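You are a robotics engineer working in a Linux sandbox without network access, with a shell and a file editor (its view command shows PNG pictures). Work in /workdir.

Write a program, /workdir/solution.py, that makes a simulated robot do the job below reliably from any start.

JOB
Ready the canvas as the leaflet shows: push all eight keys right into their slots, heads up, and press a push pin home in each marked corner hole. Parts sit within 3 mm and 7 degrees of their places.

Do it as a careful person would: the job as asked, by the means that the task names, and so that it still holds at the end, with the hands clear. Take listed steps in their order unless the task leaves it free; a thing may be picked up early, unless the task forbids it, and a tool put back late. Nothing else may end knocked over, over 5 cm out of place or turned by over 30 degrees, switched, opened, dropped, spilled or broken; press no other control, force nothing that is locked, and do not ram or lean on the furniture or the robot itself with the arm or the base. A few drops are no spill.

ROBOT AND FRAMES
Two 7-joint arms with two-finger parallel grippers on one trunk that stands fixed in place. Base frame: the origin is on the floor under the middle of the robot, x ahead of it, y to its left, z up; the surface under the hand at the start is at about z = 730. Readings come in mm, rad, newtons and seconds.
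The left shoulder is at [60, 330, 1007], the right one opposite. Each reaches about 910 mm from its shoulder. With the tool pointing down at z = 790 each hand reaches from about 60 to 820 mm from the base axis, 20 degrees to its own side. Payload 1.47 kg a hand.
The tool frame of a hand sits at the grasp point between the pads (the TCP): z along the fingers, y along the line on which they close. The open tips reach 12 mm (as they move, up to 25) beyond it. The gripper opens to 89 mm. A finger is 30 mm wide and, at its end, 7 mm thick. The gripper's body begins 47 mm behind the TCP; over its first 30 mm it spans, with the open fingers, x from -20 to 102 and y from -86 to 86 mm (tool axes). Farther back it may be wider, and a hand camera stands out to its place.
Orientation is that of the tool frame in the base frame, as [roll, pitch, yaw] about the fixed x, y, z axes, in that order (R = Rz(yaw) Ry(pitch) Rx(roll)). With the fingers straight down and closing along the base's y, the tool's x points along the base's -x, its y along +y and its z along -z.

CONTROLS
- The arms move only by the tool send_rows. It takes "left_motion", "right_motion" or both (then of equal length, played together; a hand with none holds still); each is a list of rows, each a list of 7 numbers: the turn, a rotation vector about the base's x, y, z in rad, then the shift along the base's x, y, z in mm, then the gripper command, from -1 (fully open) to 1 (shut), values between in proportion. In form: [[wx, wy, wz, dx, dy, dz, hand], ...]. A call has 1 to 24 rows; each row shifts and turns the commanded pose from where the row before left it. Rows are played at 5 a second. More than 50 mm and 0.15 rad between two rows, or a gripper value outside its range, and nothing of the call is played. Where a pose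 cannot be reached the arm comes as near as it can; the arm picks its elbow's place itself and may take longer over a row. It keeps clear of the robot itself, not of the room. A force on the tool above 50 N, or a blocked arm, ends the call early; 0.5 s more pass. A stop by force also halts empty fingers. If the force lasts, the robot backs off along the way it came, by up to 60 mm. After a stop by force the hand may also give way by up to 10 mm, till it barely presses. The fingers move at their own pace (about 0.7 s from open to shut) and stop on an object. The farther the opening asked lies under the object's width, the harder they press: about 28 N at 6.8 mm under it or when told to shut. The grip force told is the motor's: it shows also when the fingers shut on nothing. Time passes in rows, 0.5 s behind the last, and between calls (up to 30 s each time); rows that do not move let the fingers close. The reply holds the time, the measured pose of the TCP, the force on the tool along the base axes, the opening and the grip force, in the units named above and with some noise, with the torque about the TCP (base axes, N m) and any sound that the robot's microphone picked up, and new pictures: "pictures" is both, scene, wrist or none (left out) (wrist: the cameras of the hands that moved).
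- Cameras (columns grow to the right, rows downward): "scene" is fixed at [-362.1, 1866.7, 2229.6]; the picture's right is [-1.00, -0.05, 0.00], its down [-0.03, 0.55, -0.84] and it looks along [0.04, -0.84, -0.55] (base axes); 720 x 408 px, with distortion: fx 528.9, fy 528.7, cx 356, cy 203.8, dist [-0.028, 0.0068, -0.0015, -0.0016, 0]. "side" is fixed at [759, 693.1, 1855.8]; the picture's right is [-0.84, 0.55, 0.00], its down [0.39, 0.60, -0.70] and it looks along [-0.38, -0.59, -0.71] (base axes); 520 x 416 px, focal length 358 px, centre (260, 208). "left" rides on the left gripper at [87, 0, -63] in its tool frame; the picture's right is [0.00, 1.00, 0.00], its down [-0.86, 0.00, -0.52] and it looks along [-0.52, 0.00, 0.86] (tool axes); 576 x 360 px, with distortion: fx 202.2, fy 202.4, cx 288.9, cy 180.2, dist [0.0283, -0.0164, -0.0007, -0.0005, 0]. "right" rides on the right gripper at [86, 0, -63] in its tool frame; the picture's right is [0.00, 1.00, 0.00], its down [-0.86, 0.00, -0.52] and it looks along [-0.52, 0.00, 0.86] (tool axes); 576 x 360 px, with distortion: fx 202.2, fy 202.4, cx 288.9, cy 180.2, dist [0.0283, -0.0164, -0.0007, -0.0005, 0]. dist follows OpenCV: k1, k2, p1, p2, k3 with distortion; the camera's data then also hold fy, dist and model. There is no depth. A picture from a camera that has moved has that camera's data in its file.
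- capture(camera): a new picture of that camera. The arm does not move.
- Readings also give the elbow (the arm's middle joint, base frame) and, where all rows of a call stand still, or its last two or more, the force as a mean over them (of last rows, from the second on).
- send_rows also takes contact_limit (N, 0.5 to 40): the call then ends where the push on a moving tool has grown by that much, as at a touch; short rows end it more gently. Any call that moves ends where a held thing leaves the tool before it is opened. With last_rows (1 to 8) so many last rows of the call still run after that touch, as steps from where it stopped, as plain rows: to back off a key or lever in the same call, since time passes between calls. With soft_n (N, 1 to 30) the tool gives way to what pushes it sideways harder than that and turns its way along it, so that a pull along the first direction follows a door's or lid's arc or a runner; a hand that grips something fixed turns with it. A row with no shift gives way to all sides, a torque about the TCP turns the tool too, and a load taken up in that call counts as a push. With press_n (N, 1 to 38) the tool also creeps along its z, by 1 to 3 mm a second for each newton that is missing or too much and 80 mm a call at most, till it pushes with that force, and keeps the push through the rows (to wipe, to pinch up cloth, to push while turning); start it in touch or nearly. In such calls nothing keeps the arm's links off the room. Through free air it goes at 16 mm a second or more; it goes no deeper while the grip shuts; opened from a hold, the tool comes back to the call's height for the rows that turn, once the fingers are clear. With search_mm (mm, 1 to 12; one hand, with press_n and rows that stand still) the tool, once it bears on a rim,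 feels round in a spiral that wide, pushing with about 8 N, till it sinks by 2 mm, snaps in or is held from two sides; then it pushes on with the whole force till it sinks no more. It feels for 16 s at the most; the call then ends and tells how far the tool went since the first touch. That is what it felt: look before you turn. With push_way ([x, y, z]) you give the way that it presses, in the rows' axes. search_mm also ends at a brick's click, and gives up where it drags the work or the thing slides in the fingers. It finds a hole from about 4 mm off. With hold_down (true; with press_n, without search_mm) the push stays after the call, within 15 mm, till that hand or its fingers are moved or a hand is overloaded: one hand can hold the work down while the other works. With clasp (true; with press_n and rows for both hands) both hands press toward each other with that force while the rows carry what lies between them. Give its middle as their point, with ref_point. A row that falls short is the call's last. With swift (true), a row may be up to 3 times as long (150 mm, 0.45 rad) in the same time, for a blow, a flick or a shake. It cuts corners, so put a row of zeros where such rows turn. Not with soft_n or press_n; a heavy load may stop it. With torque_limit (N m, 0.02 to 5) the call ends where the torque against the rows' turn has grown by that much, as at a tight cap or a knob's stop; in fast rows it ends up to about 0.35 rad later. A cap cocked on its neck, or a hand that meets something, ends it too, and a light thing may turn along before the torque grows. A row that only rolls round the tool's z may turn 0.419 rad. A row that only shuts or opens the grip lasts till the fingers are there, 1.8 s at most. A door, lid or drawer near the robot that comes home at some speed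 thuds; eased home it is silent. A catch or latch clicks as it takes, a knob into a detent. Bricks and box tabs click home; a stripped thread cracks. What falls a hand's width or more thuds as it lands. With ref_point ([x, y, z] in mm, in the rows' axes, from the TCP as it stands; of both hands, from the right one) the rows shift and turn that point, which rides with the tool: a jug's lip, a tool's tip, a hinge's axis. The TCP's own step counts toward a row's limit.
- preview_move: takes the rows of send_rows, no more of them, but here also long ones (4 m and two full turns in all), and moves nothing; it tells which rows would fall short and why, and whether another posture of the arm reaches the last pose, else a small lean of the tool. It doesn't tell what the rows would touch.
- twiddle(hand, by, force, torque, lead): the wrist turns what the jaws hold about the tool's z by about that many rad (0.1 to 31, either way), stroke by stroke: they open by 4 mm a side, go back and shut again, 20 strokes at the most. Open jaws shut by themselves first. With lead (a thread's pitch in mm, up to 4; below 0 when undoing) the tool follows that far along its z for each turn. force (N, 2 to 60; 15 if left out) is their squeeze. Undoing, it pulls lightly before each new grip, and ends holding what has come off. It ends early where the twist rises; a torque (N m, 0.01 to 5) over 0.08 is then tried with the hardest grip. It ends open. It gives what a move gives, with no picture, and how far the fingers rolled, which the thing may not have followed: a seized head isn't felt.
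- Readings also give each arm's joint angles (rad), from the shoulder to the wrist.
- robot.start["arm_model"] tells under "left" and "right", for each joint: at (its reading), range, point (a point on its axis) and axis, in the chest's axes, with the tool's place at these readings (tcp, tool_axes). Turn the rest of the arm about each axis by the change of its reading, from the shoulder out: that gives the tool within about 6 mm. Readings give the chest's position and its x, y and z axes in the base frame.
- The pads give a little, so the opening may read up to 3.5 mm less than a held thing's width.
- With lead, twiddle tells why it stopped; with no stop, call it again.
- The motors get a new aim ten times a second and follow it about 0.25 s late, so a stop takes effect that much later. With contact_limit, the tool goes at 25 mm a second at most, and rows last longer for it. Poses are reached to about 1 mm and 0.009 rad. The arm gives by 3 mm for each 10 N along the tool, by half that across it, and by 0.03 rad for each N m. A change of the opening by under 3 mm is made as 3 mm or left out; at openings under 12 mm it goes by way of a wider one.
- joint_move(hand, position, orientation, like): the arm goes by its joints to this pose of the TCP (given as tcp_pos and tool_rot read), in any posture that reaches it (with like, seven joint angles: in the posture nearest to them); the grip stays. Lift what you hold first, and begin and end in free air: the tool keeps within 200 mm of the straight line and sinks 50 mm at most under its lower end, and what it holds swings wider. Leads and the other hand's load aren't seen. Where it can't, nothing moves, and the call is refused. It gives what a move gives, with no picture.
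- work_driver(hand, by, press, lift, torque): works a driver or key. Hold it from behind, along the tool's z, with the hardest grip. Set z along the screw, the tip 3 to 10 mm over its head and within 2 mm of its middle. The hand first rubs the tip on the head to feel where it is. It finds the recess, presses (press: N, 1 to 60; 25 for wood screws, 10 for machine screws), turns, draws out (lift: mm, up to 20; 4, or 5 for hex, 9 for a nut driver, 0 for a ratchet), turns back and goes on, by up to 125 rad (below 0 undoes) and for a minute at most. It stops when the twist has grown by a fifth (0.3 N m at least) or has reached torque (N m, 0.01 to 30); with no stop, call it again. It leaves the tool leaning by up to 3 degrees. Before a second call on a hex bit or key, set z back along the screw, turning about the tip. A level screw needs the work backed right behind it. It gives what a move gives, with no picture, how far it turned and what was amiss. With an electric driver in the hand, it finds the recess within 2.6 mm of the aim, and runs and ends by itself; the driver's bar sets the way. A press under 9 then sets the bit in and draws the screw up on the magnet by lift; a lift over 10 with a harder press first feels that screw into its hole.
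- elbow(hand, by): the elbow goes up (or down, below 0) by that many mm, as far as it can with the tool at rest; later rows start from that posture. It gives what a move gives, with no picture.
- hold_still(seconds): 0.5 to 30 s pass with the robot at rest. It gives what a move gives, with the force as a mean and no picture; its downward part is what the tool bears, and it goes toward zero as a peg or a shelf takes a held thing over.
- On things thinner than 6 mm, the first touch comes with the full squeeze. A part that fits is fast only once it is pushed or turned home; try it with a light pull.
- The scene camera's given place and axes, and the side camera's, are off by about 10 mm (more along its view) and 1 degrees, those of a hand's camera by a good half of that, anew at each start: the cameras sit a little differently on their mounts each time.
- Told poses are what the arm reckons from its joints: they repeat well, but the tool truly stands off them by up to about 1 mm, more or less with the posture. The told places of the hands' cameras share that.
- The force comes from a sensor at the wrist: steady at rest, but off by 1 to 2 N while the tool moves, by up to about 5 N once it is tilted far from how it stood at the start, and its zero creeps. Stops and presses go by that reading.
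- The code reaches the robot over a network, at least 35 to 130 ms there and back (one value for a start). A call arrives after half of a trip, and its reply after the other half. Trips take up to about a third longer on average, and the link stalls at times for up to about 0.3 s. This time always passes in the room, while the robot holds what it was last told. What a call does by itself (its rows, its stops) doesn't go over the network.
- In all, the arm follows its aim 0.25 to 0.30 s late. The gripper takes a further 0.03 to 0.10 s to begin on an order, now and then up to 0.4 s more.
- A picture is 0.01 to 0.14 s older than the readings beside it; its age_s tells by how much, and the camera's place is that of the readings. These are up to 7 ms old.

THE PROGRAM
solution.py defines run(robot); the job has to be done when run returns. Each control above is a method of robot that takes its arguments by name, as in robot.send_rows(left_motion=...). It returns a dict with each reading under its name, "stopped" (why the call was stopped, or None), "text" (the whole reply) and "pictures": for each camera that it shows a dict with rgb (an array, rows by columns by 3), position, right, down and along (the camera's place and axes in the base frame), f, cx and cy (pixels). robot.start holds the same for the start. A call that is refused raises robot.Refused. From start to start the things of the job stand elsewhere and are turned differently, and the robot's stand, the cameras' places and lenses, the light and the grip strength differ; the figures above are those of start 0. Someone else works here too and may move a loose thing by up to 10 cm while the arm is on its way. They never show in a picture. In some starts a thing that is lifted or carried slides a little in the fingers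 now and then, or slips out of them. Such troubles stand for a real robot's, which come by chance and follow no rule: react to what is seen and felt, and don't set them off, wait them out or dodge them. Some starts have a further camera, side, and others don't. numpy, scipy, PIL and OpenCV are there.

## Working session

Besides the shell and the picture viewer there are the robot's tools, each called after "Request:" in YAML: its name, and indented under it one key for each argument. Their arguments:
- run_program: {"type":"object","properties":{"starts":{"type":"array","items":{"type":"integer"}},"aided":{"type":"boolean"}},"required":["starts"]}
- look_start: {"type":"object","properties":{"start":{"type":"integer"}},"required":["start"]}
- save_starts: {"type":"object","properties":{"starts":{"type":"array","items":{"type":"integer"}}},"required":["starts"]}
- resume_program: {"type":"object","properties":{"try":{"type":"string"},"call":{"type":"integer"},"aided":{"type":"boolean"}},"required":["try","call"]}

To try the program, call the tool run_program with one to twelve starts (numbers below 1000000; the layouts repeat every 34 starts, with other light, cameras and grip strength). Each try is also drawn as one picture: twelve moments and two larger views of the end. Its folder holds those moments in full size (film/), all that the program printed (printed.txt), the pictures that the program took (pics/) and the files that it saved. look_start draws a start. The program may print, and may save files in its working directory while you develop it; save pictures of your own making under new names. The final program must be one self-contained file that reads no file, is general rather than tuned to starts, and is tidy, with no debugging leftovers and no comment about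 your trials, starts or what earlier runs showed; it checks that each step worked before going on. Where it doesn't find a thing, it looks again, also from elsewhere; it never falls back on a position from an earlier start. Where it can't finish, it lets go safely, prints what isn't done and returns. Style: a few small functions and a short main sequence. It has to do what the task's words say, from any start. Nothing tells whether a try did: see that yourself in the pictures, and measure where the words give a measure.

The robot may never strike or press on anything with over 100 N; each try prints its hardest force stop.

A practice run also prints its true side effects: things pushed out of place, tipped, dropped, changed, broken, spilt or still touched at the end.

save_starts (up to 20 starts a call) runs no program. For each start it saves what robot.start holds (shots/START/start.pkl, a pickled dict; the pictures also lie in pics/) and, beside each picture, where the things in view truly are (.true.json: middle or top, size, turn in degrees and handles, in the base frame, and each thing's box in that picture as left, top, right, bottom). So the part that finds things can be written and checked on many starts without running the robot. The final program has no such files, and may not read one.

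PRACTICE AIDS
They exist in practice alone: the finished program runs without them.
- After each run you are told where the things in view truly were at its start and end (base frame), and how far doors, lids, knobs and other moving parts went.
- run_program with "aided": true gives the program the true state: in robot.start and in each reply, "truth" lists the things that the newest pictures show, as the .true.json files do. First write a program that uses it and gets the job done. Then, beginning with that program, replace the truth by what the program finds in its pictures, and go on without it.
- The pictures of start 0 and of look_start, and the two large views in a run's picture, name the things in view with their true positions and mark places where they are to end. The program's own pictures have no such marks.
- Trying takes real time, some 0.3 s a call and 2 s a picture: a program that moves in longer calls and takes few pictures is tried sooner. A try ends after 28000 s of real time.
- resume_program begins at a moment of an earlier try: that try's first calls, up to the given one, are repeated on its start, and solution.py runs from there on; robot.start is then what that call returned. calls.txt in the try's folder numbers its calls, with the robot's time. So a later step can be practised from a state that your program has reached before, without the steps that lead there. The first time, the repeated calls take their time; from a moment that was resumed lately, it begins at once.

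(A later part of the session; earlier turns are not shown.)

View /workdir/view/a.png

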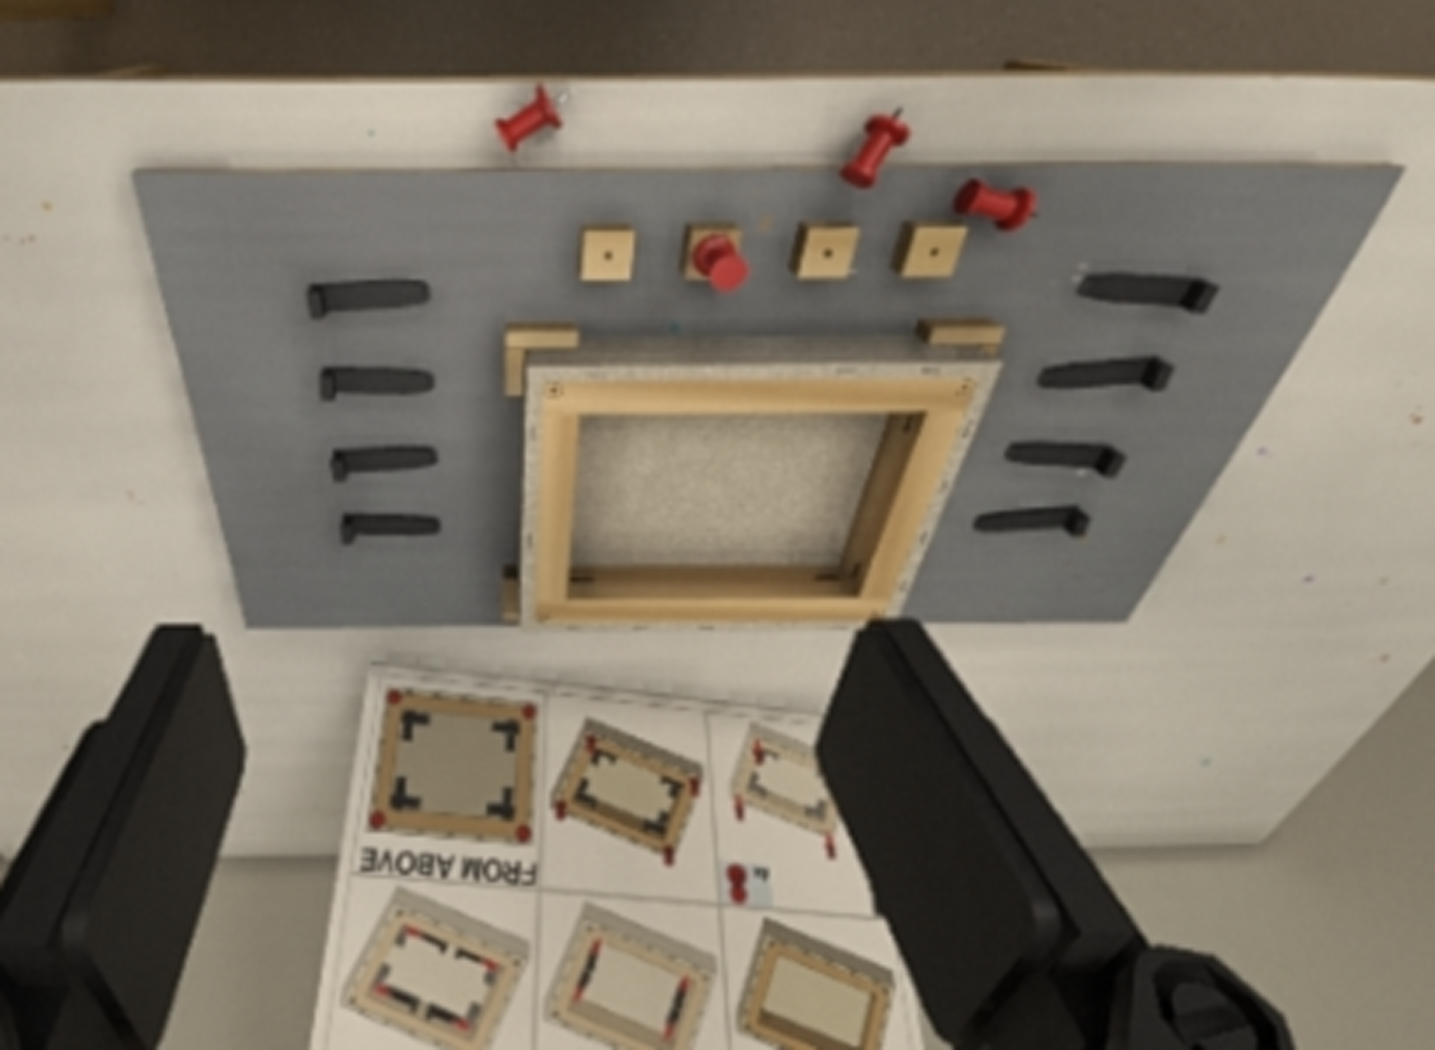

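```bash
cd /workdir; cat > tools/base.py <<'E'
import numpy as np, cv2, pickle
from scipy.spatial.transform import Rotation as Rot

def rot_of(r, h): return Rot.from_euler('xyz', r[h+'_tool_rot']).as_matrix()
DOWN = np.diag([-1., 1., -1.])
def Rz(a): return Rot.from_euler('z', a, degrees=True).as_matrix()
def Ry(a): return Rot.from_euler('y', a, degrees=True).as_matrix()
def Rx(a): return Rot.from_euler('x', a, degrees=True).as_matrix()

class Bot:
    def __init__(s, robot):
        s.robot = robot; s.r = robot.start; s.grip = {'left': -1., 'right': -1.}; s.n = 0
    def pos(s, h): return np.array(s.r[h+'_tcp_pos'], float)
    def rot(s, h): return rot_of(s.r, h)
    def send(s, h, rows, **k):
        for i in range(0, len(rows), 24):
            s.r = s.robot.send_rows(**{h+'_motion': [list(map(float, x)) for x in rows[i:i+24]]}, **k)
            if s.r['stopped']: print('STOP', s.r['stopped']); break
        return s.r
    def move(s, h, p=None, R=None, grip=None, step=40, **k):
        if grip is not None: s.grip[h] = grip
        d = np.zeros(3) if p is None else np.array(p, float) - s.pos(h)
        w = np.zeros(3) if R is None else Rot.from_matrix(R @ s.rot(h).T).as_rotvec()
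        n = int(max(1, np.ceil(np.linalg.norm(d)/step), np.ceil(np.linalg.norm(w)/0.14)))
        s.send(h, [[*(w/n), *(d/n), s.grip[h]]]*n, **k)
        return s.r
    def shot(s, cam, name):
        r = s.robot.capture(camera=cam)
        p = r['pictures'][cam]
        pickle.dump({'pic': p, 'r': {k: v for k, v in r.items() if k != 'pictures'}}, open(name+'.pkl', 'wb'))
        cv2.imwrite(name+'.png', p['rgb'][..., ::-1])
        return p
    def show(s, h, tag=''):
        r = s.r
        print(tag, h, r[h+'_tcp_pos'], r[h+'_tool_rot'], 'F', r[h+'_wrist_force'], 'T', r[h+'_torque'], 'w', r[h+'_width'], r[h+'_grasp_force'], 'q', r[h+'_joint angles'], 't', r['clock'])
    def cam_at(s, h, c, R, **k):
        return s.move(h, np.array(c, float) - R @ np.array([87, 0, -63.]), R, **k)
E
cat tools/base.py > solution.py; cat >> solution.py <<'E'
def run(robot):
    b = Bot(robot)
    print(robot.start.get('truth'))
    h='right'
    b.move('left',[350,450,1050]); print(b.r['text']); print(list(b.r))
    b.move(h,[450,-60,1100])
    for i,(c,R) in enumerate([([660,-60,1040],Ry(-32)@DOWN),([690,-60,1000],Ry(-45)@DOWN), ([700,40,1020],Ry(-42)@DOWN), ([700,-160,1020],Ry(-42)@DOWN)]):
        b.cam_at(h,c,R); b.show(h); b.shot(h,f'leaf{i}')
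    b.move(h,[550,-60,1000],DOWN)
    for i,(c,R) in enumerate([([560,20,930],DOWN),([590,-30,875],DOWN),([590,70,875],DOWN),([420,-10,875],DOWN),([400,110,860],DOWN),([470,-193,840],DOWN)]):
        b.cam_at(h,c,R); b.show(h); b.shot(h,f'v{i}')
    print(b.r['text'])
E
```

```text
(no output)
```

Request:
run_program:
  starts: [0]
  aided: true

```text
start 0: the program ran to its end; ended at 27 s after 23 calls; force stops 1, the hardest at 50 N; side effects: none; picture: runs/004_start0/film.png
truly, at the start (base frame, mm): canvas key middle [501.0, 233.0, 748.0], turned -94.0 degrees; canvas key middle [501.0, -193.0, 748.0], turned 93.0 degrees; canvas key middle [554.0, 233.0, 748.0], turned -85.0 degrees; canvas key middle [554.0, -193.0, 748.0], turned 88.0 degrees; canvas key middle [611.0, 233.0, 748.0], turned -94.0 degrees; canvas key middle [611.0, -193.0, 748.0], turned 93.0 degrees; canvas key middle [664.0, 233.0, 748.0], turned -85.0 degrees; canvas key middle [664.0, -193.0, 748.0], turned 88.0 degrees; push pin middle [453.0, 135.0, 751.0], turned -173.0 degrees; push pin middle [423.0, 67.0, 743.0], turned 156.0 degrees; push pin middle [475.0, -10.0, 764.0], turned -90.0 degrees; push pin middle [408.0, -103.0, 740.0], turned -126.0 degrees; deep canvas middle [630.0, 20.0, 759.0], turned -90.0 degrees; canvas parts board middle [600.0, 20.0, 743.0], turned -90.0 degrees
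truly, at the end (base frame, mm): canvas key middle [501.0, 233.0, 748.0], turned -94.0 degrees; canvas key middle [501.0, -194.0, 748.0], turned 93.0 degrees; canvas key middle [554.0, 233.0, 748.0], turned -85.0 degrees; canvas key middle [555.0, -194.0, 748.0], turned 88.0 degrees; canvas key middle [611.0, 233.0, 748.0], turned -94.0 degrees; canvas key middle [611.0, -194.0, 748.0], turned 93.0 degrees; canvas key middle [664.0, 233.0, 748.0], turned -85.0 degrees; canvas key middle [665.0, -194.0, 748.0], turned 88.0 degrees; push pin middle [453.0, 134.0, 752.0], turned -173.0 degrees; push pin middle [423.0, 67.0, 743.0], turned 157.0 degrees; push pin middle [475.0, -10.0, 764.0], turned -90.0 degrees; push pin middle [408.0, -103.0, 740.0], turned -126.0 degrees; canvas parts board middle [600.0, 20.0, 743.0], turned -90.0 degrees; deep canvas middle [630.0, 20.0, 759.0], turned -90.0 degrees; canvas leaflet middle [943.0, -32.0, 863.0], turned -100.0 degrees
0.686, -0.415, 1.323, -0.134, 0.454, -2.59] t 8.0
 right [806.7, 39.2, 1033.3] [-3.138, 0.735, -3.138] F [-0.7, 0.1, 0.5] T [-0.01, -0.03, -0.02] w 88.8 0.0 q [0.614, 1.126, -0.337, 0.431, -0.082, 0.965, -2.553] t 9.4
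 right [806.4, -158.0, 1029.2] [3.138, 0.728, -3.141] F [-0.4, -0.1, 0.6] T [0.0, 0.02, 0.0] w 88.8 0.0 q [0.494, 0.592, -0.323, 1.393, -0.021, 0.475, -2.838] t 12.0
 right [647.8, 19.7, 867.3] [3.14, -0.002, -3.141] F [-0.2, 0.1, 0.7] T [-0.01, -0.02, -0.02] w 88.8 0.0 q [0.613, 0.883, -0.141, 1.026, 0.119, 1.241, -2.658] t 16.4
 right [676.9, -29.3, 812.9] [3.14, -0.002, -3.141] F [-0.1, 0.0, 0.2] T [0.0, -0.01, 0.0] w 88.8 0.0 q [0.55, 0.948, -0.171, 1.073, 0.155, 1.133, -2.759] t 18.3
 right [675.2, 49.5, 811.4] [3.138, 0.0, -3.141] F [0.2, -0.2, -0.2] T [0.02, 0.05, 0.0] w 88.8 0.0 q [0.581, 1.29, -0.129, 0.45, 0.127, 1.405, -2.618] t 20.3
 right [507.3, -10.8, 811.5] [-3.142, 0.004, 3.14] F [-0.1, -0.4, 0.1] T [0.03, -0.01, 0.0] w 88.8 0.0 q [0.716, 0.461, -0.105, 1.901, 0.063, 0.782, -2.562] t 22.4
 right [486.5, 110.6, 797.2] [-3.134, 0.0, -3.138] F [-0.2, 0.4, -0.4] T [-0.05, -0.02, -0.02] w 88.8 0.0 q [0.834, 0.679, -0.038, 1.581, 0.026, 0.887, -2.358] t 24.1
STOP stopped in row 8 (right hand): the force on the tool passed its limit at 50 N (the readings are from after the stop); the commanded pose is now the measured one
 right [550.9, -160.3, 787.4] [3.117, -0.005, -3.135] F [-0.2, 0.1, -0.4] T [-0.02, 0.02, 0.01] w 88.8 0.0 q [0.44, 0.424, -0.119, 2.044, 0.117, 0.675, -2.908] t 26.5
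clock: 26.5
left_tcp_pos: [351.0, 449.2, 1049.9]
left_tool_rot: [3.142, 0.0, 3.14]
left_wrist_force: [0.1, 0.4, -0.4]
left_torque: [-0.05, 0.01, 0.0]
left_width: 88.8
left_grasp_force: 0.1
left_joint angles: [0.841, -0.958, -0.775, 2.267, -0.613, 1.651, -2.871]
left_elbow: [-58.1, 516.9, 1206.0]
right_tcp_pos: [550.9, -160.3, 787.4]
right_tool_rot: [3.117, -0.005, -3.135]
right_wrist_force: [-0.2, 0.1, -0.4]
right_torque: [-0.02, 0.02, 0.01]
right_width: 88.8
right_grasp_force: 0.0
right_joint angles: [0.44, 0.424, -0.119, 2.044, 0.117, 0.675, -2.908]
right_elbow: [215.0, -264.0, 1253.0]
right joints allow a turn about the tool's z of: [6.283, -0.873]
chest position: [-0.0, 0.1, 1006.9]
chest axes: [[1.0, 0.0, -0.0001], [0.0, 1.0, 0.0], [0.0001, 0.0, 1.0]]
stops so far: 1, the hardest at 50 N
stopped in row 8 (right hand): the force on the tool passed its limit at 50 N (the readings are from after the stop); the commanded pose is now the measured one
```

```bash
cd /workdir; ls runs/004_start0 runs/004_start0/pics; head -c 5000 runs/004_start0/printed.txt | tail -c 2800; cat runs/004_start0/calls.txt | cut -c1-200; cat > tools/z.py <<'E'
import sys,cv2,numpy as np
# z.py out scale [rot] file[:x0,y0,x1,y1] ...
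out=sys.argv[1]; sc=float(sys.argv[2]); ims=[]; rot=False; cols=1
for a in sys.argv[3:]:
    if a=='rot': rot=True; continue
    if a.startswith('c='): cols=int(a[2:]); continue
    f,_,c=a.partition(':'); im=cv2.imread(f)
    if c:
        x0,y0,x1,y1=map(int,c.split(',')); im=im[y0:y1,x0:x1]
    im=cv2.resize(im,None,fx=sc,fy=sc,interpolation=cv2.INTER_CUBIC if sc>1 else cv2.INTER_AREA)
    if rot: im=im[::-1,::-1]
    ims.append(im)
H=max(i.shape[0] for i in ims); W=max(i.shape[1] for i in ims)
rows=(len(ims)+cols-1)//cols
o=np.zeros((rows*H,cols*W,3),np.uint8)
for k,i in enumerate(ims): o[k//cols*H:k//cols*H+i.shape[0],k%cols*W:k%cols*W+i.shape[1]]=i
cv2.imwrite(out,o)
E
cd runs/004_start0; python3 ../../tools/z.py ../../view/a.png 1.5 rot c=2 leaf0.png leaf1.png leaf2.png leaf3.png
```

```text
runs/004_start0:
calls.txt
film
film.png
leaf0.pkl
leaf0.png
leaf1.pkl
leaf1.png
leaf2.pkl
leaf2.png
leaf3.pkl
leaf3.png
pics
printed.txt
solution.py
v0.pkl
v0.png
v1.pkl
v1.png
v2.pkl
v2.png
v3.pkl
v3.png
v4.pkl
v4.png
v5.pkl
v5.png

runs/004_start0/pics:
000_left.json
000_left.png
000_right.json
000_right.png
000_scene.json
000_scene.png
000_side.json
000_side.png
005_right.json
005_right.png
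007_right.json
007_right.png
009_right.json
009_right.png
012_right.json
012_right.png
015_right.json
015_right.png
018_right.json
018_right.png
020_right.json
020_right.png
022_right.json
022_right.png
025_right.json
025_right.png
027_right.json
027_right.png
5, 2.267, -0.613, 1.653, -2.871]
left_elbow: [-57.9, 517.0, 1206.0]
right_tcp_pos: [445.9, -123.7, 1060.1]
right_tool_rot: [3.142, 0.0, 3.14]
right_wrist_force: [0.0, 0.1, -0.2]
right_torque: [-0.01, 0.0, 0.0]
right_width: 88.8
right_grasp_force: 0.2
right_joint angles: [0.81, -0.148, -0.295, 1.929, -0.044, 1.356, -2.613]
right_elbow: [74.9, -336.0, 1303.9]
left joints allow a turn about the tool's z of: [0.873, -6.283]
chest position: [-0.1, 0.1, 1006.9]
chest axes: [[1.0, 0.0, 0.0], [0.0, 1.0, 0.0], [0.0, 0.0, 1.0]]
['stopped', 'text', 'clock', 'left_tcp_pos', 'left_tool_rot', 'left_wrist_force', 'left_torque', 'left_width', 'left_grasp_force', 'left_joint angles', 'left_elbow', 'right_tcp_pos', 'right_tool_rot', 'right_wrist_force', 'right_torque', 'right_width', 'right_grasp_force', 'right_joint angles', 'right_elbow', "left joints allow a turn about the tool's z of", 'chest position', 'chest axes', 'truth', 'pictures']
 right [767.0, -60.1, 1034.1] [3.138, 0.558, 3.138] F [-0.1, 0.0, 0.6] T [-0.01, 0.02, -0.02] w 88.8 0.2 q [0.62, 0.665, -0.325, 1.154, -0.021, 0.827, -2.714] t 6.7
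 right [796.0, -59.4, 1015.9] [-3.138, 0.786, -3.138] F [-0.3, 0.1, 0.3] T [-0.03, 0.01, -0.02] w 88.8 0.0 q [0.686, 0.686, -0.415, 1.323, -0.134, 0.454, -2.59] t 8.0
 right [806.7, 39.2, 1033.3] [-3.138, 0.735, -3.138] F [-0.7, 0.1, 0.5] T [-0.01, -0.03, -0.02] w 88.8 0.0 q [0.614, 1.126, -0.337, 0.431, -0.082, 0.965, -2.553] t 9.4
 right [806.4, -158.0, 1029.2] [3.138, 0.728, -3.141] F [-0.4, -0.1, 0.6] T [0.0, 0.02, 0.0] w 88.8 0.0 q [0.494, 0.592, -0.323, 1.393, -0.021, 0.475, -2.838] t 12.0
 right [647.8, 19.7, 867.3] [3.14, -0.002, -3.141] F [-0.2, 0.1, 0.7] T [-0.01, -0.02, -0.02] w 88.8 0.0 q [0.613, 0.883, -0.141, 1.026, 0.119, 1.241, -2.658] t 16.4
 right [676.9, -29.3, 812.9] [3.14, -0.002, -3.141] F [-0.1, 0.0, 0.2] T [0.0, -0.01, 0.0] w 88.8 0.0 q [0.55, 0.948, -0.171, 1.073, 0.155, 1.133, -2.759] t 18.3
 right [675.2, 49.5, 811.4] [3.138, 0.0, -3.141] F [0.2, -0.2, -0.2] T [0.02, 0.05, 0.0] w 88.8 0.0 q [0.581, 1.29, -0.129, 0.45, 0.127, 1.405, -2.618] t 20.3
 right [507.3, -10.8, 811.5] [-3.142, 0.004, 3.14] F [-0.1, -0.4, 0.1] T [0.03, -0.01, 0.0] w 88.8 0.0 q [0.716, 0.461, -0.105, 1.901, 0.063, 0.782, -2.562] t 22.4
 right [486.5, 110.6, 797.2] [-3.134, 0.0, -3.138] F [-0.2, 0.4, -0.4] T [-0.05, -0.02, -0.02] w 88.8 0.0 q [0.834, 0.679, -0.038, 1.581, 0.026, 0.887, -2.358] t 24.1
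STOP stopped in row 8 (right hand): the force on the tool passed its limit at 50 N (the readings are from after the stop); the commanded pose is now the measured one
 right [550.9, -160.3, 787.4] [3.117, -0.005, -3.135] F [-0.2, 0.1, -0.4] T [-0.02, 0.02, 0.01] w 88.8 0.0 q [0.44, 0.424, -0.119, 2.044, 0.117, 0.675, -2.908] t 26.5
clock: 26.5
left_tcp_pos: [351.0, 449.2, 10491 2.6 s send_rows
2 3.5 s send_rows
3 6.7 s send_rows
4 6.8 s capture
5 8.0 s send_rows
6 8.1 s capture
7 9.4 s send_rows
8 9.5 s capture
9 12.0 s send_rows
10 12.0 s capture
11 14.8 s send_rows
12 16.4 s send_rows
13 16.5 s capture
14 18.3 s send_rows
15 18.3 s capture
16 20.3 s send_rows
17 20.4 s capture
18 22.4 s send_rows
19 22.5 s capture
20 24.1 s send_rows
21 24.2 s capture
22 26.5 s send_rows
23 26.6 s capture
```

View /workdir/view/a.png

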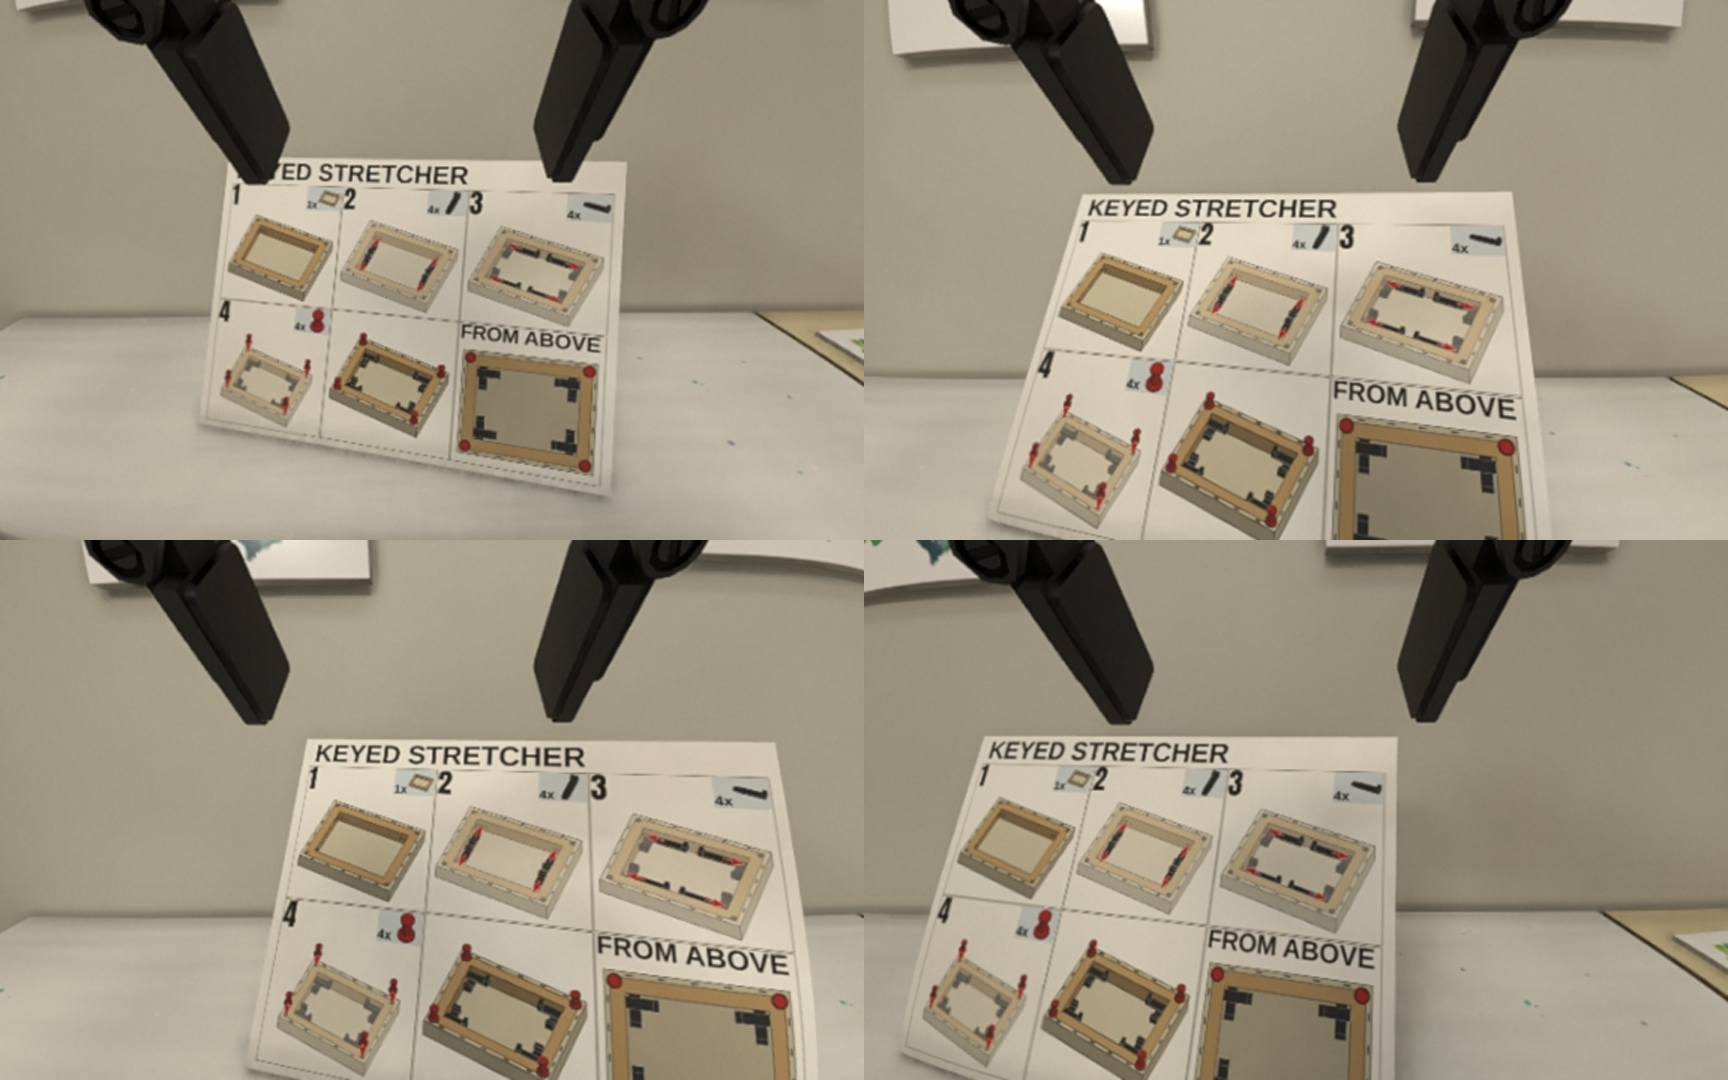

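```bash
cd /workdir/runs/004_start0; python3 ../../tools/z.py ../../view/a.png 1.6 rot c=2 v0.png v1.png v2.png v3.png v4.png v5.png; python3 ../../tools/z.py ../../view/b.png 4.5 rot leaf2.png:20,0,410,240
```

```text
(no output)
```

View /workdir/view/a.png

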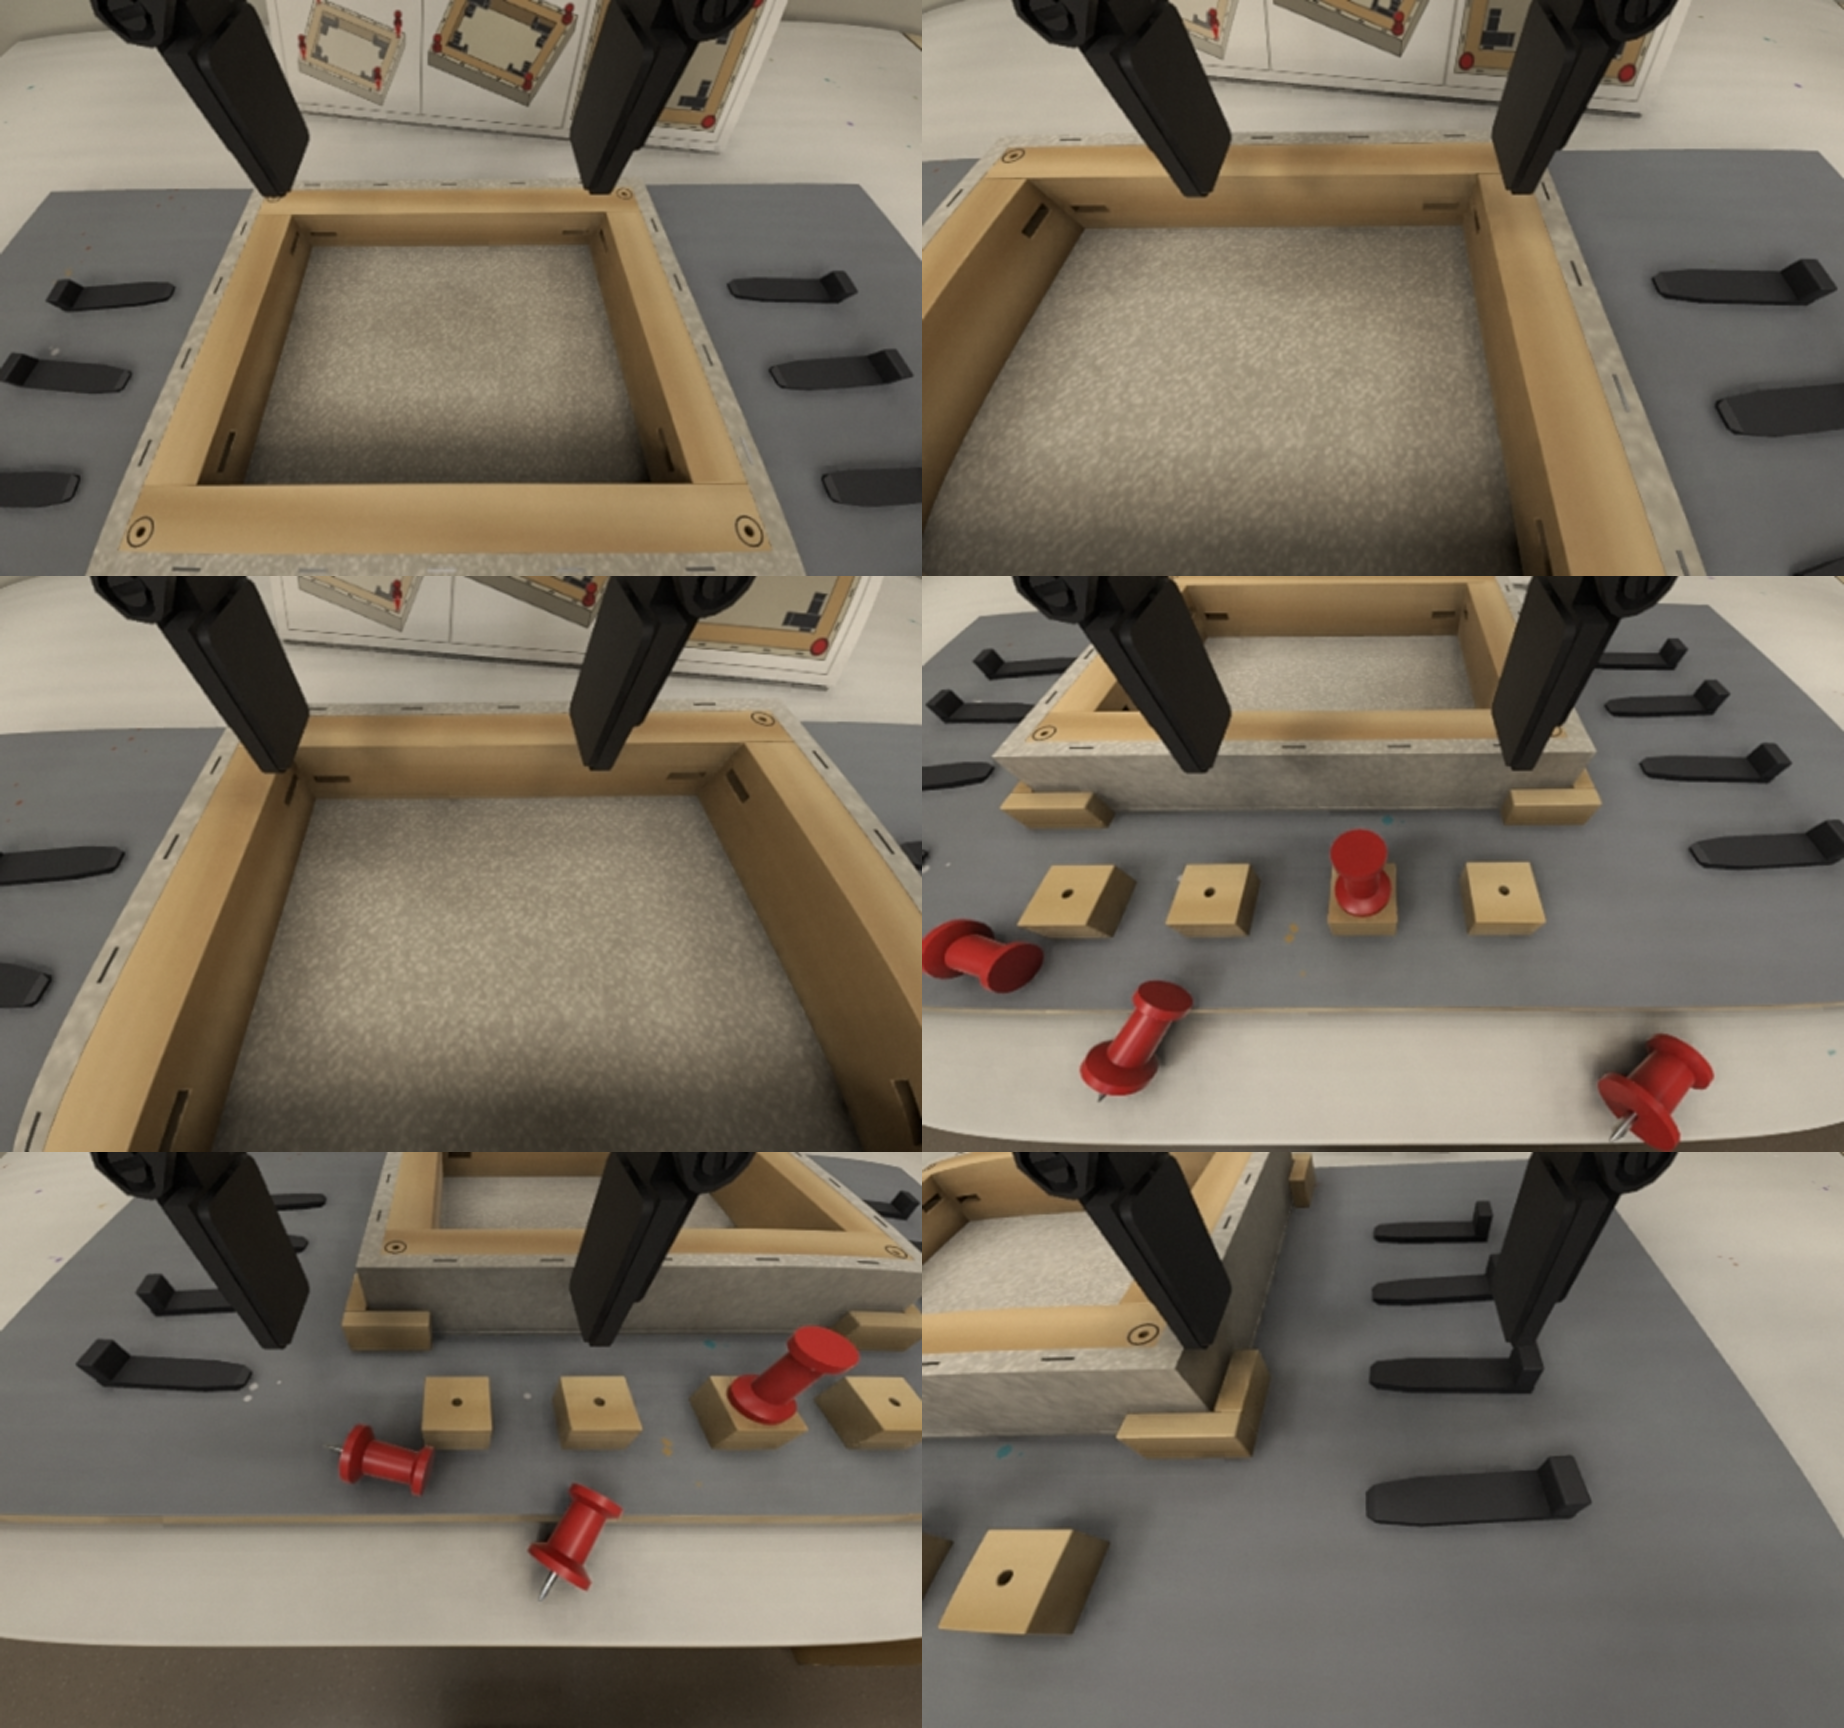

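View /workdir/view/b.png

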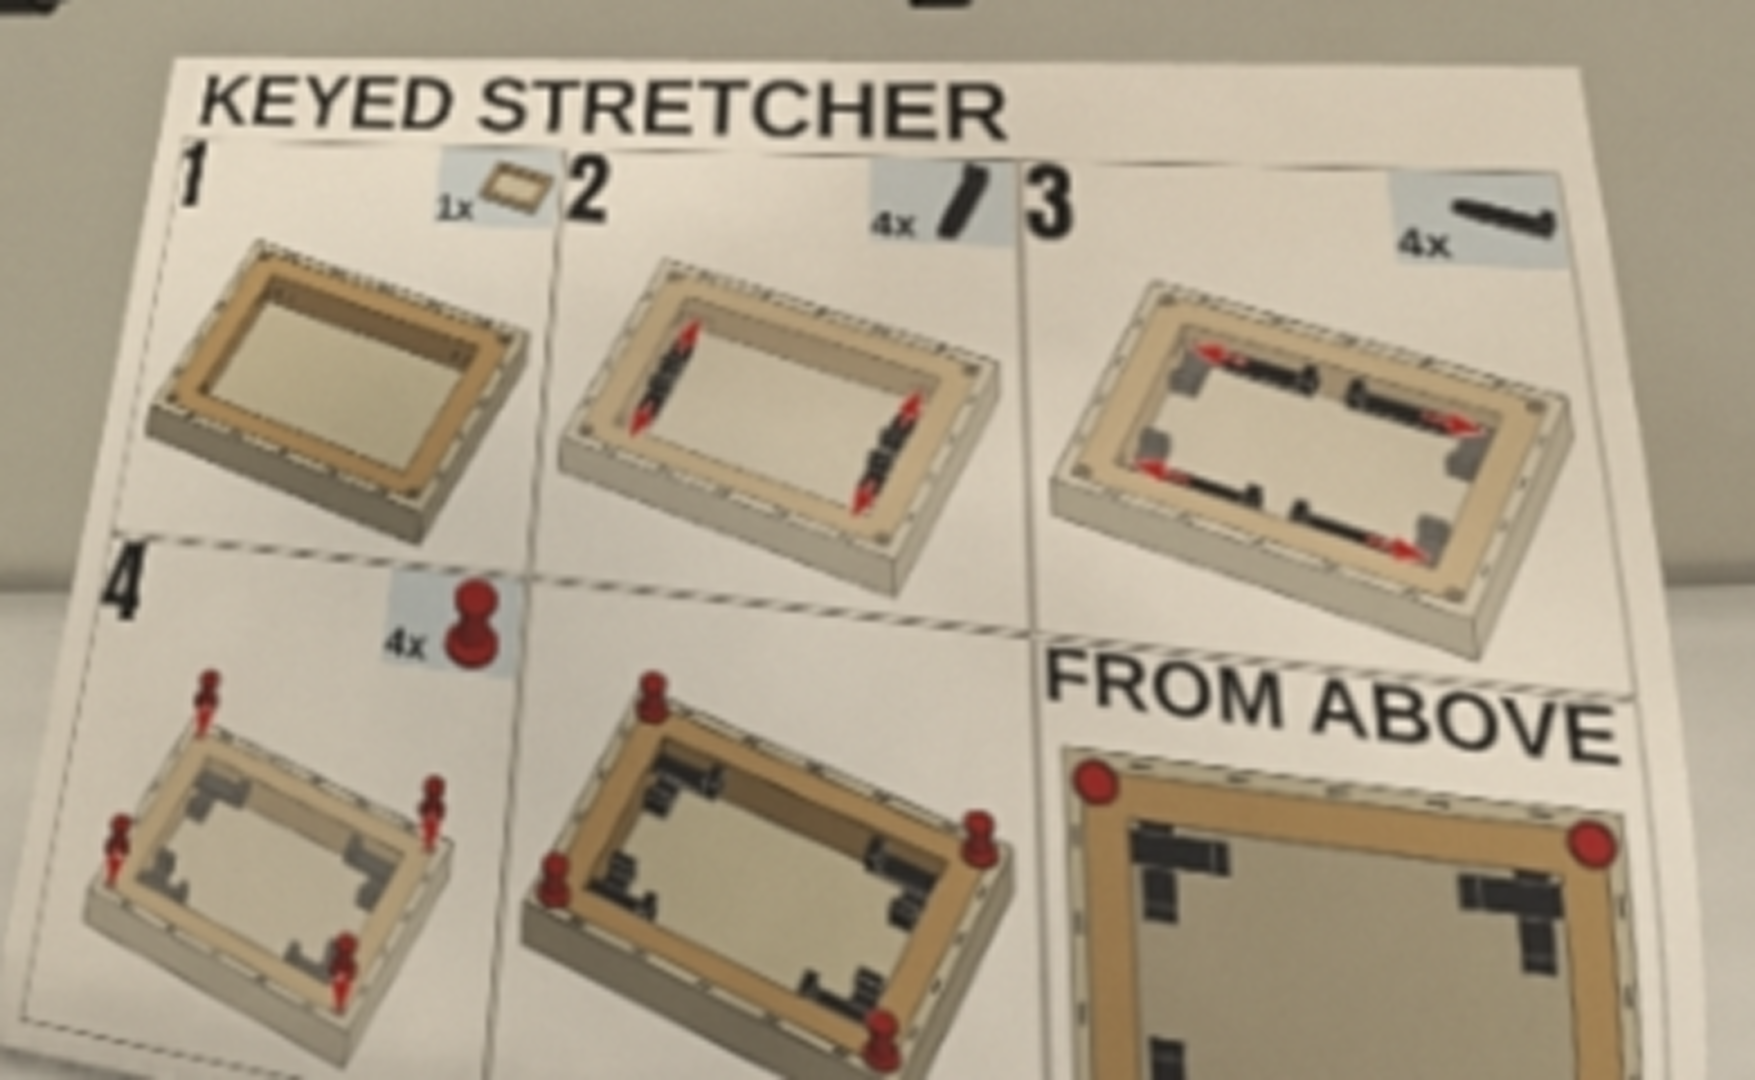

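```bash
cd /workdir; cat >> tools/base.py <<'E'
    def turn(s, h, yaw, p=None):
        # yaw: degrees relative turn about base z
        d = np.zeros(3) if p is None else np.array(p, float) - s.pos(h)
        w = np.array([0, 0, np.radians(yaw)])
        n = int(max(1, np.ceil(np.linalg.norm(d)/40), np.ceil(np.linalg.norm(w)/0.14)))
        s.send(h, [[*(w/n), *(d/n), s.grip[h]]]*n)
E
cat tools/base.py > solution.py; cat >> solution.py <<'E'
def run(robot):
    b = Bot(robot)
    C=np.array([480,20,777.])
    k=[0]
    def view(h,c,R):
        p=np.array(c,float)-R@np.array([87,0,-63.])
        assert p[2]>815,p
        b.move(h,p,R); b.show(h,k[0]); b.shot(h,f'{h[0]}{k[0]:02d}'); k[0]+=1
    b.move('left',[350,520,1050])
    h='right'
    r=robot.preview_move(right_motion=[[0,0,0,400,200,-200,-1],[0,0,2.5,-300,-200,0,-1],[0,0,-5,0,0,0,-1]]); print(r)
    b.move(h,[480,0,950])
    for yaw in (0,-45,-90,-135,-180,-225,-270):
        R=Rz(yaw)@DOWN
        view(h,C+Rz(yaw)@np.array([-60,0,190]),R)
        if yaw%90==0:
            view(h,C+Rz(yaw)@np.array([-10,0,190]),Rz(yaw)@Ry(20)@DOWN)
            view(h,C+Rz(yaw)@np.array([-170,0,130]),Rz(yaw)@Ry(-15)@DOWN)
        else:
            view(h,C+Rz(yaw)@np.array([-10,0,105]),R)
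    b.turn(h,270,[400,-300,1000]); b.show(h)
    h='left'; k[0]=0
    b.move(h,[480,60,950])
    for yaw in (0,45,90,135,180,225,270):
        R=Rz(yaw)@DOWN
        view(h,C+Rz(yaw)@np.array([-60,0,190]),R)
        if yaw%90==0:
            view(h,C+Rz(yaw)@np.array([-170,0,130]),Rz(yaw)@Ry(-15)@DOWN)
    b.turn(h,-270,[400,300,1000]); b.show(h)
    print(b.r['text'])
E
```

```text
(no output)
```

Request:
run_program:
  starts: [20]
  aided: true

```text
start 20: the program ran to its end; ended at 73 s after 66 calls; force stops 0; side effects: none; picture: runs/005_start20/film.png
truly, at the start (base frame, mm): canvas key middle [351.0, 233.0, 748.0], turned -94.0 degrees; canvas key middle [351.0, -193.0, 748.0], turned 93.0 degrees; canvas key middle [409.0, 251.0, 748.0], turned 98.0 degrees; canvas key middle [404.0, -193.0, 748.0], turned 88.0 degrees; canvas key middle [461.0, 233.0, 748.0], turned -94.0 degrees; canvas key middle [461.0, -193.0, 748.0], turned 93.0 degrees; canvas key middle [514.0, 233.0, 748.0], turned -85.0 degrees; canvas key middle [520.0, -196.0, 748.0], turned 34.0 degrees; push pin middle [325.0, 105.0, 764.0], turned -90.0 degrees; push pin middle [325.0, 50.0, 764.0], turned -90.0 degrees; push pin middle [325.0, -10.0, 764.0], turned -90.0 degrees; push pin middle [274.0, -148.0, 743.0], turned 170.0 degrees; deep canvas middle [480.0, 20.0, 759.0], turned -90.0 degrees; canvas parts board middle [450.0, 20.0, 743.0], turned -90.0 degrees; canvas leaflet middle [763.0, -41.0, 863.0], turned -85.0 degrees
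truly, at the end (base frame, mm): canvas key middle [351.0, 233.0, 748.0], turned -94.0 degrees; canvas key middle [351.0, -193.0, 748.0], turned 93.0 degrees; canvas key middle [409.0, 251.0, 748.0], turned 98.0 degrees; canvas key middle [404.0, -193.0, 748.0], turned 88.0 degrees; canvas key middle [461.0, 233.0, 748.0], turned -94.0 degrees; canvas key middle [461.0, -193.0, 748.0], turned 93.0 degrees; canvas key middle [514.0, 233.0, 748.0], turned -85.0 degrees; canvas key middle [520.0, -196.0, 748.0], turned 34.0 degrees; push pin middle [325.0, 105.0, 764.0], turned -90.0 degrees; push pin middle [325.0, 50.0, 764.0], turned -90.0 degrees; push pin middle [325.0, -10.0, 764.0], turned -90.0 degrees; push pin middle [274.0, -148.0, 743.0], turned 170.0 degrees; deep canvas middle [480.0, 20.0, 759.0], turned -90.0 degrees; canvas parts board middle [450.0, 20.0, 743.0], turned -90.0 degrees
637, -0.105, -1.859, 2.365, -0.504, 0.614, -1.977] t 47.1
2 left [499.9, 38.3, 904.3] [-3.142, 0.002, -2.358] F [-0.2, -0.6, -0.1] T [0.08, -0.03, -0.01] w 88.8 0.1 q [2.805, -0.459, -2.091, 1.89, -0.457, 1.059, -1.456] t 49.0
3 left [479.9, 47.7, 903.7] [-3.141, 0.002, -1.566] F [0.0, 0.0, 0.0] T [0.01, -0.01, 0.0] w 88.8 0.0 q [2.747, -0.363, -2.065, 1.988, -0.38, 1.011, -0.702] t 51.0
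4 left [479.8, -40.5, 872.2] [3.14, 0.236, -1.573] F [0.1, -0.1, 0.0] T [0.02, 0.01, 0.0] w 88.8 0.0 q [3.061, -1.164, -1.663, 1.499, -1.199, 1.747, -0.185] t 52.5
5 left [461.5, 39.5, 904.7] [-3.14, -0.002, -0.78] F [-0.3, -0.2, -0.1] T [0.03, -0.05, 0.01] w 88.8 0.2 q [2.536, -1.108, -1.463, 1.953, -1.105, 1.492, 0.572] t 54.5
6 left [453.5, 19.6, 903.5] [-3.14, 0.002, -0.004] F [0.1, 0.0, -0.2] T [-0.01, 0.0, 0.0] w 88.8 0.0 q [2.587, -0.998, -1.534, 1.939, -1.019, 1.407, 1.344] t 56.4
7 left [549.7, 20.7, 869.0] [3.138, 0.265, -0.002] F [-0.3, 0.8, 0.3] T [-0.11, -0.08, 0.02] w 88.8 0.1 q [2.904, -1.169, -1.77, 1.323, -0.904, 1.625, 1.023] t 57.7
8 left [461.3, 0.4, 903.8] [-3.138, -0.002, 0.785] F [-0.4, 0.1, 0.2] T [-0.01, -0.06, 0.0] w 88.8 0.1 q [2.674, -0.874, -1.653, 1.876, -0.913, 1.318, 2.077] t 60.4
9 left [479.3, -5.8, 903.4] [3.138, -0.002, 1.576] F [-0.1, 0.4, -0.8] T [-0.06, -0.02, 0.0] w 88.8 0.1 q [2.752, -0.771, -1.789, 1.817, -0.806, 1.244, 2.779] t 62.3
10 left [480.0, 87.8, 869.2] [-3.14, 0.258, 1.564] F [0.2, -0.2, -0.8] T [0.0, 0.03, 0.0] w 88.8 0.1 q [2.208, -0.887, -1.623, 2.189, -0.86, 0.932, 2.606] t 64.4
 left [398.1, 299.3, 997.8] [-3.14, 0.258, 3.136] F [0.5, -0.5, -0.2] T [0.08, 0.06, 0.02] w 88.8 0.0 q [1.888, -1.754, -0.749, 2.471, -1.272, 2.119, -1.976] t 73.3
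clock: 73.3
left_tcp_pos: [398.1, 299.3, 997.8]
left_tool_rot: [-3.14, 0.258, 3.136]
left_wrist_force: [0.5, -0.5, -0.2]
left_torque: [0.08, 0.06, 0.02]
left_width: 88.8
left_grasp_force: 0.0
left_joint angles: [1.888, -1.754, -0.749, 2.471, -1.272, 2.119, -1.976]
left_elbow: [186.0, 599.1, 992.0]
right_tcp_pos: [401.3, -301.1, 1001.4]
right_tool_rot: [3.136, 0.267, 3.138]
right_wrist_force: [-0.3, 0.5, 0.1]
right_torque: [-0.07, -0.05, -0.02]
right_width: 88.8
right_grasp_force: 0.0
right_joint angles: [1.232, -1.1, -0.801, 2.534, -0.888, 1.367, -2.306]
right_elbow: [15.2, -573.1, 1172.9]
left joints allow a turn about the tool's z of: [1.047, -6.283]
chest position: [0.1, 0.1, 1007.0]
chest axes: [[1.0, 0.0, 0.0], [0.0, 1.0, 0.0], [0.0, 0.0, 1.0]]
head pan, tilt: [-0.056, 1.038]
```

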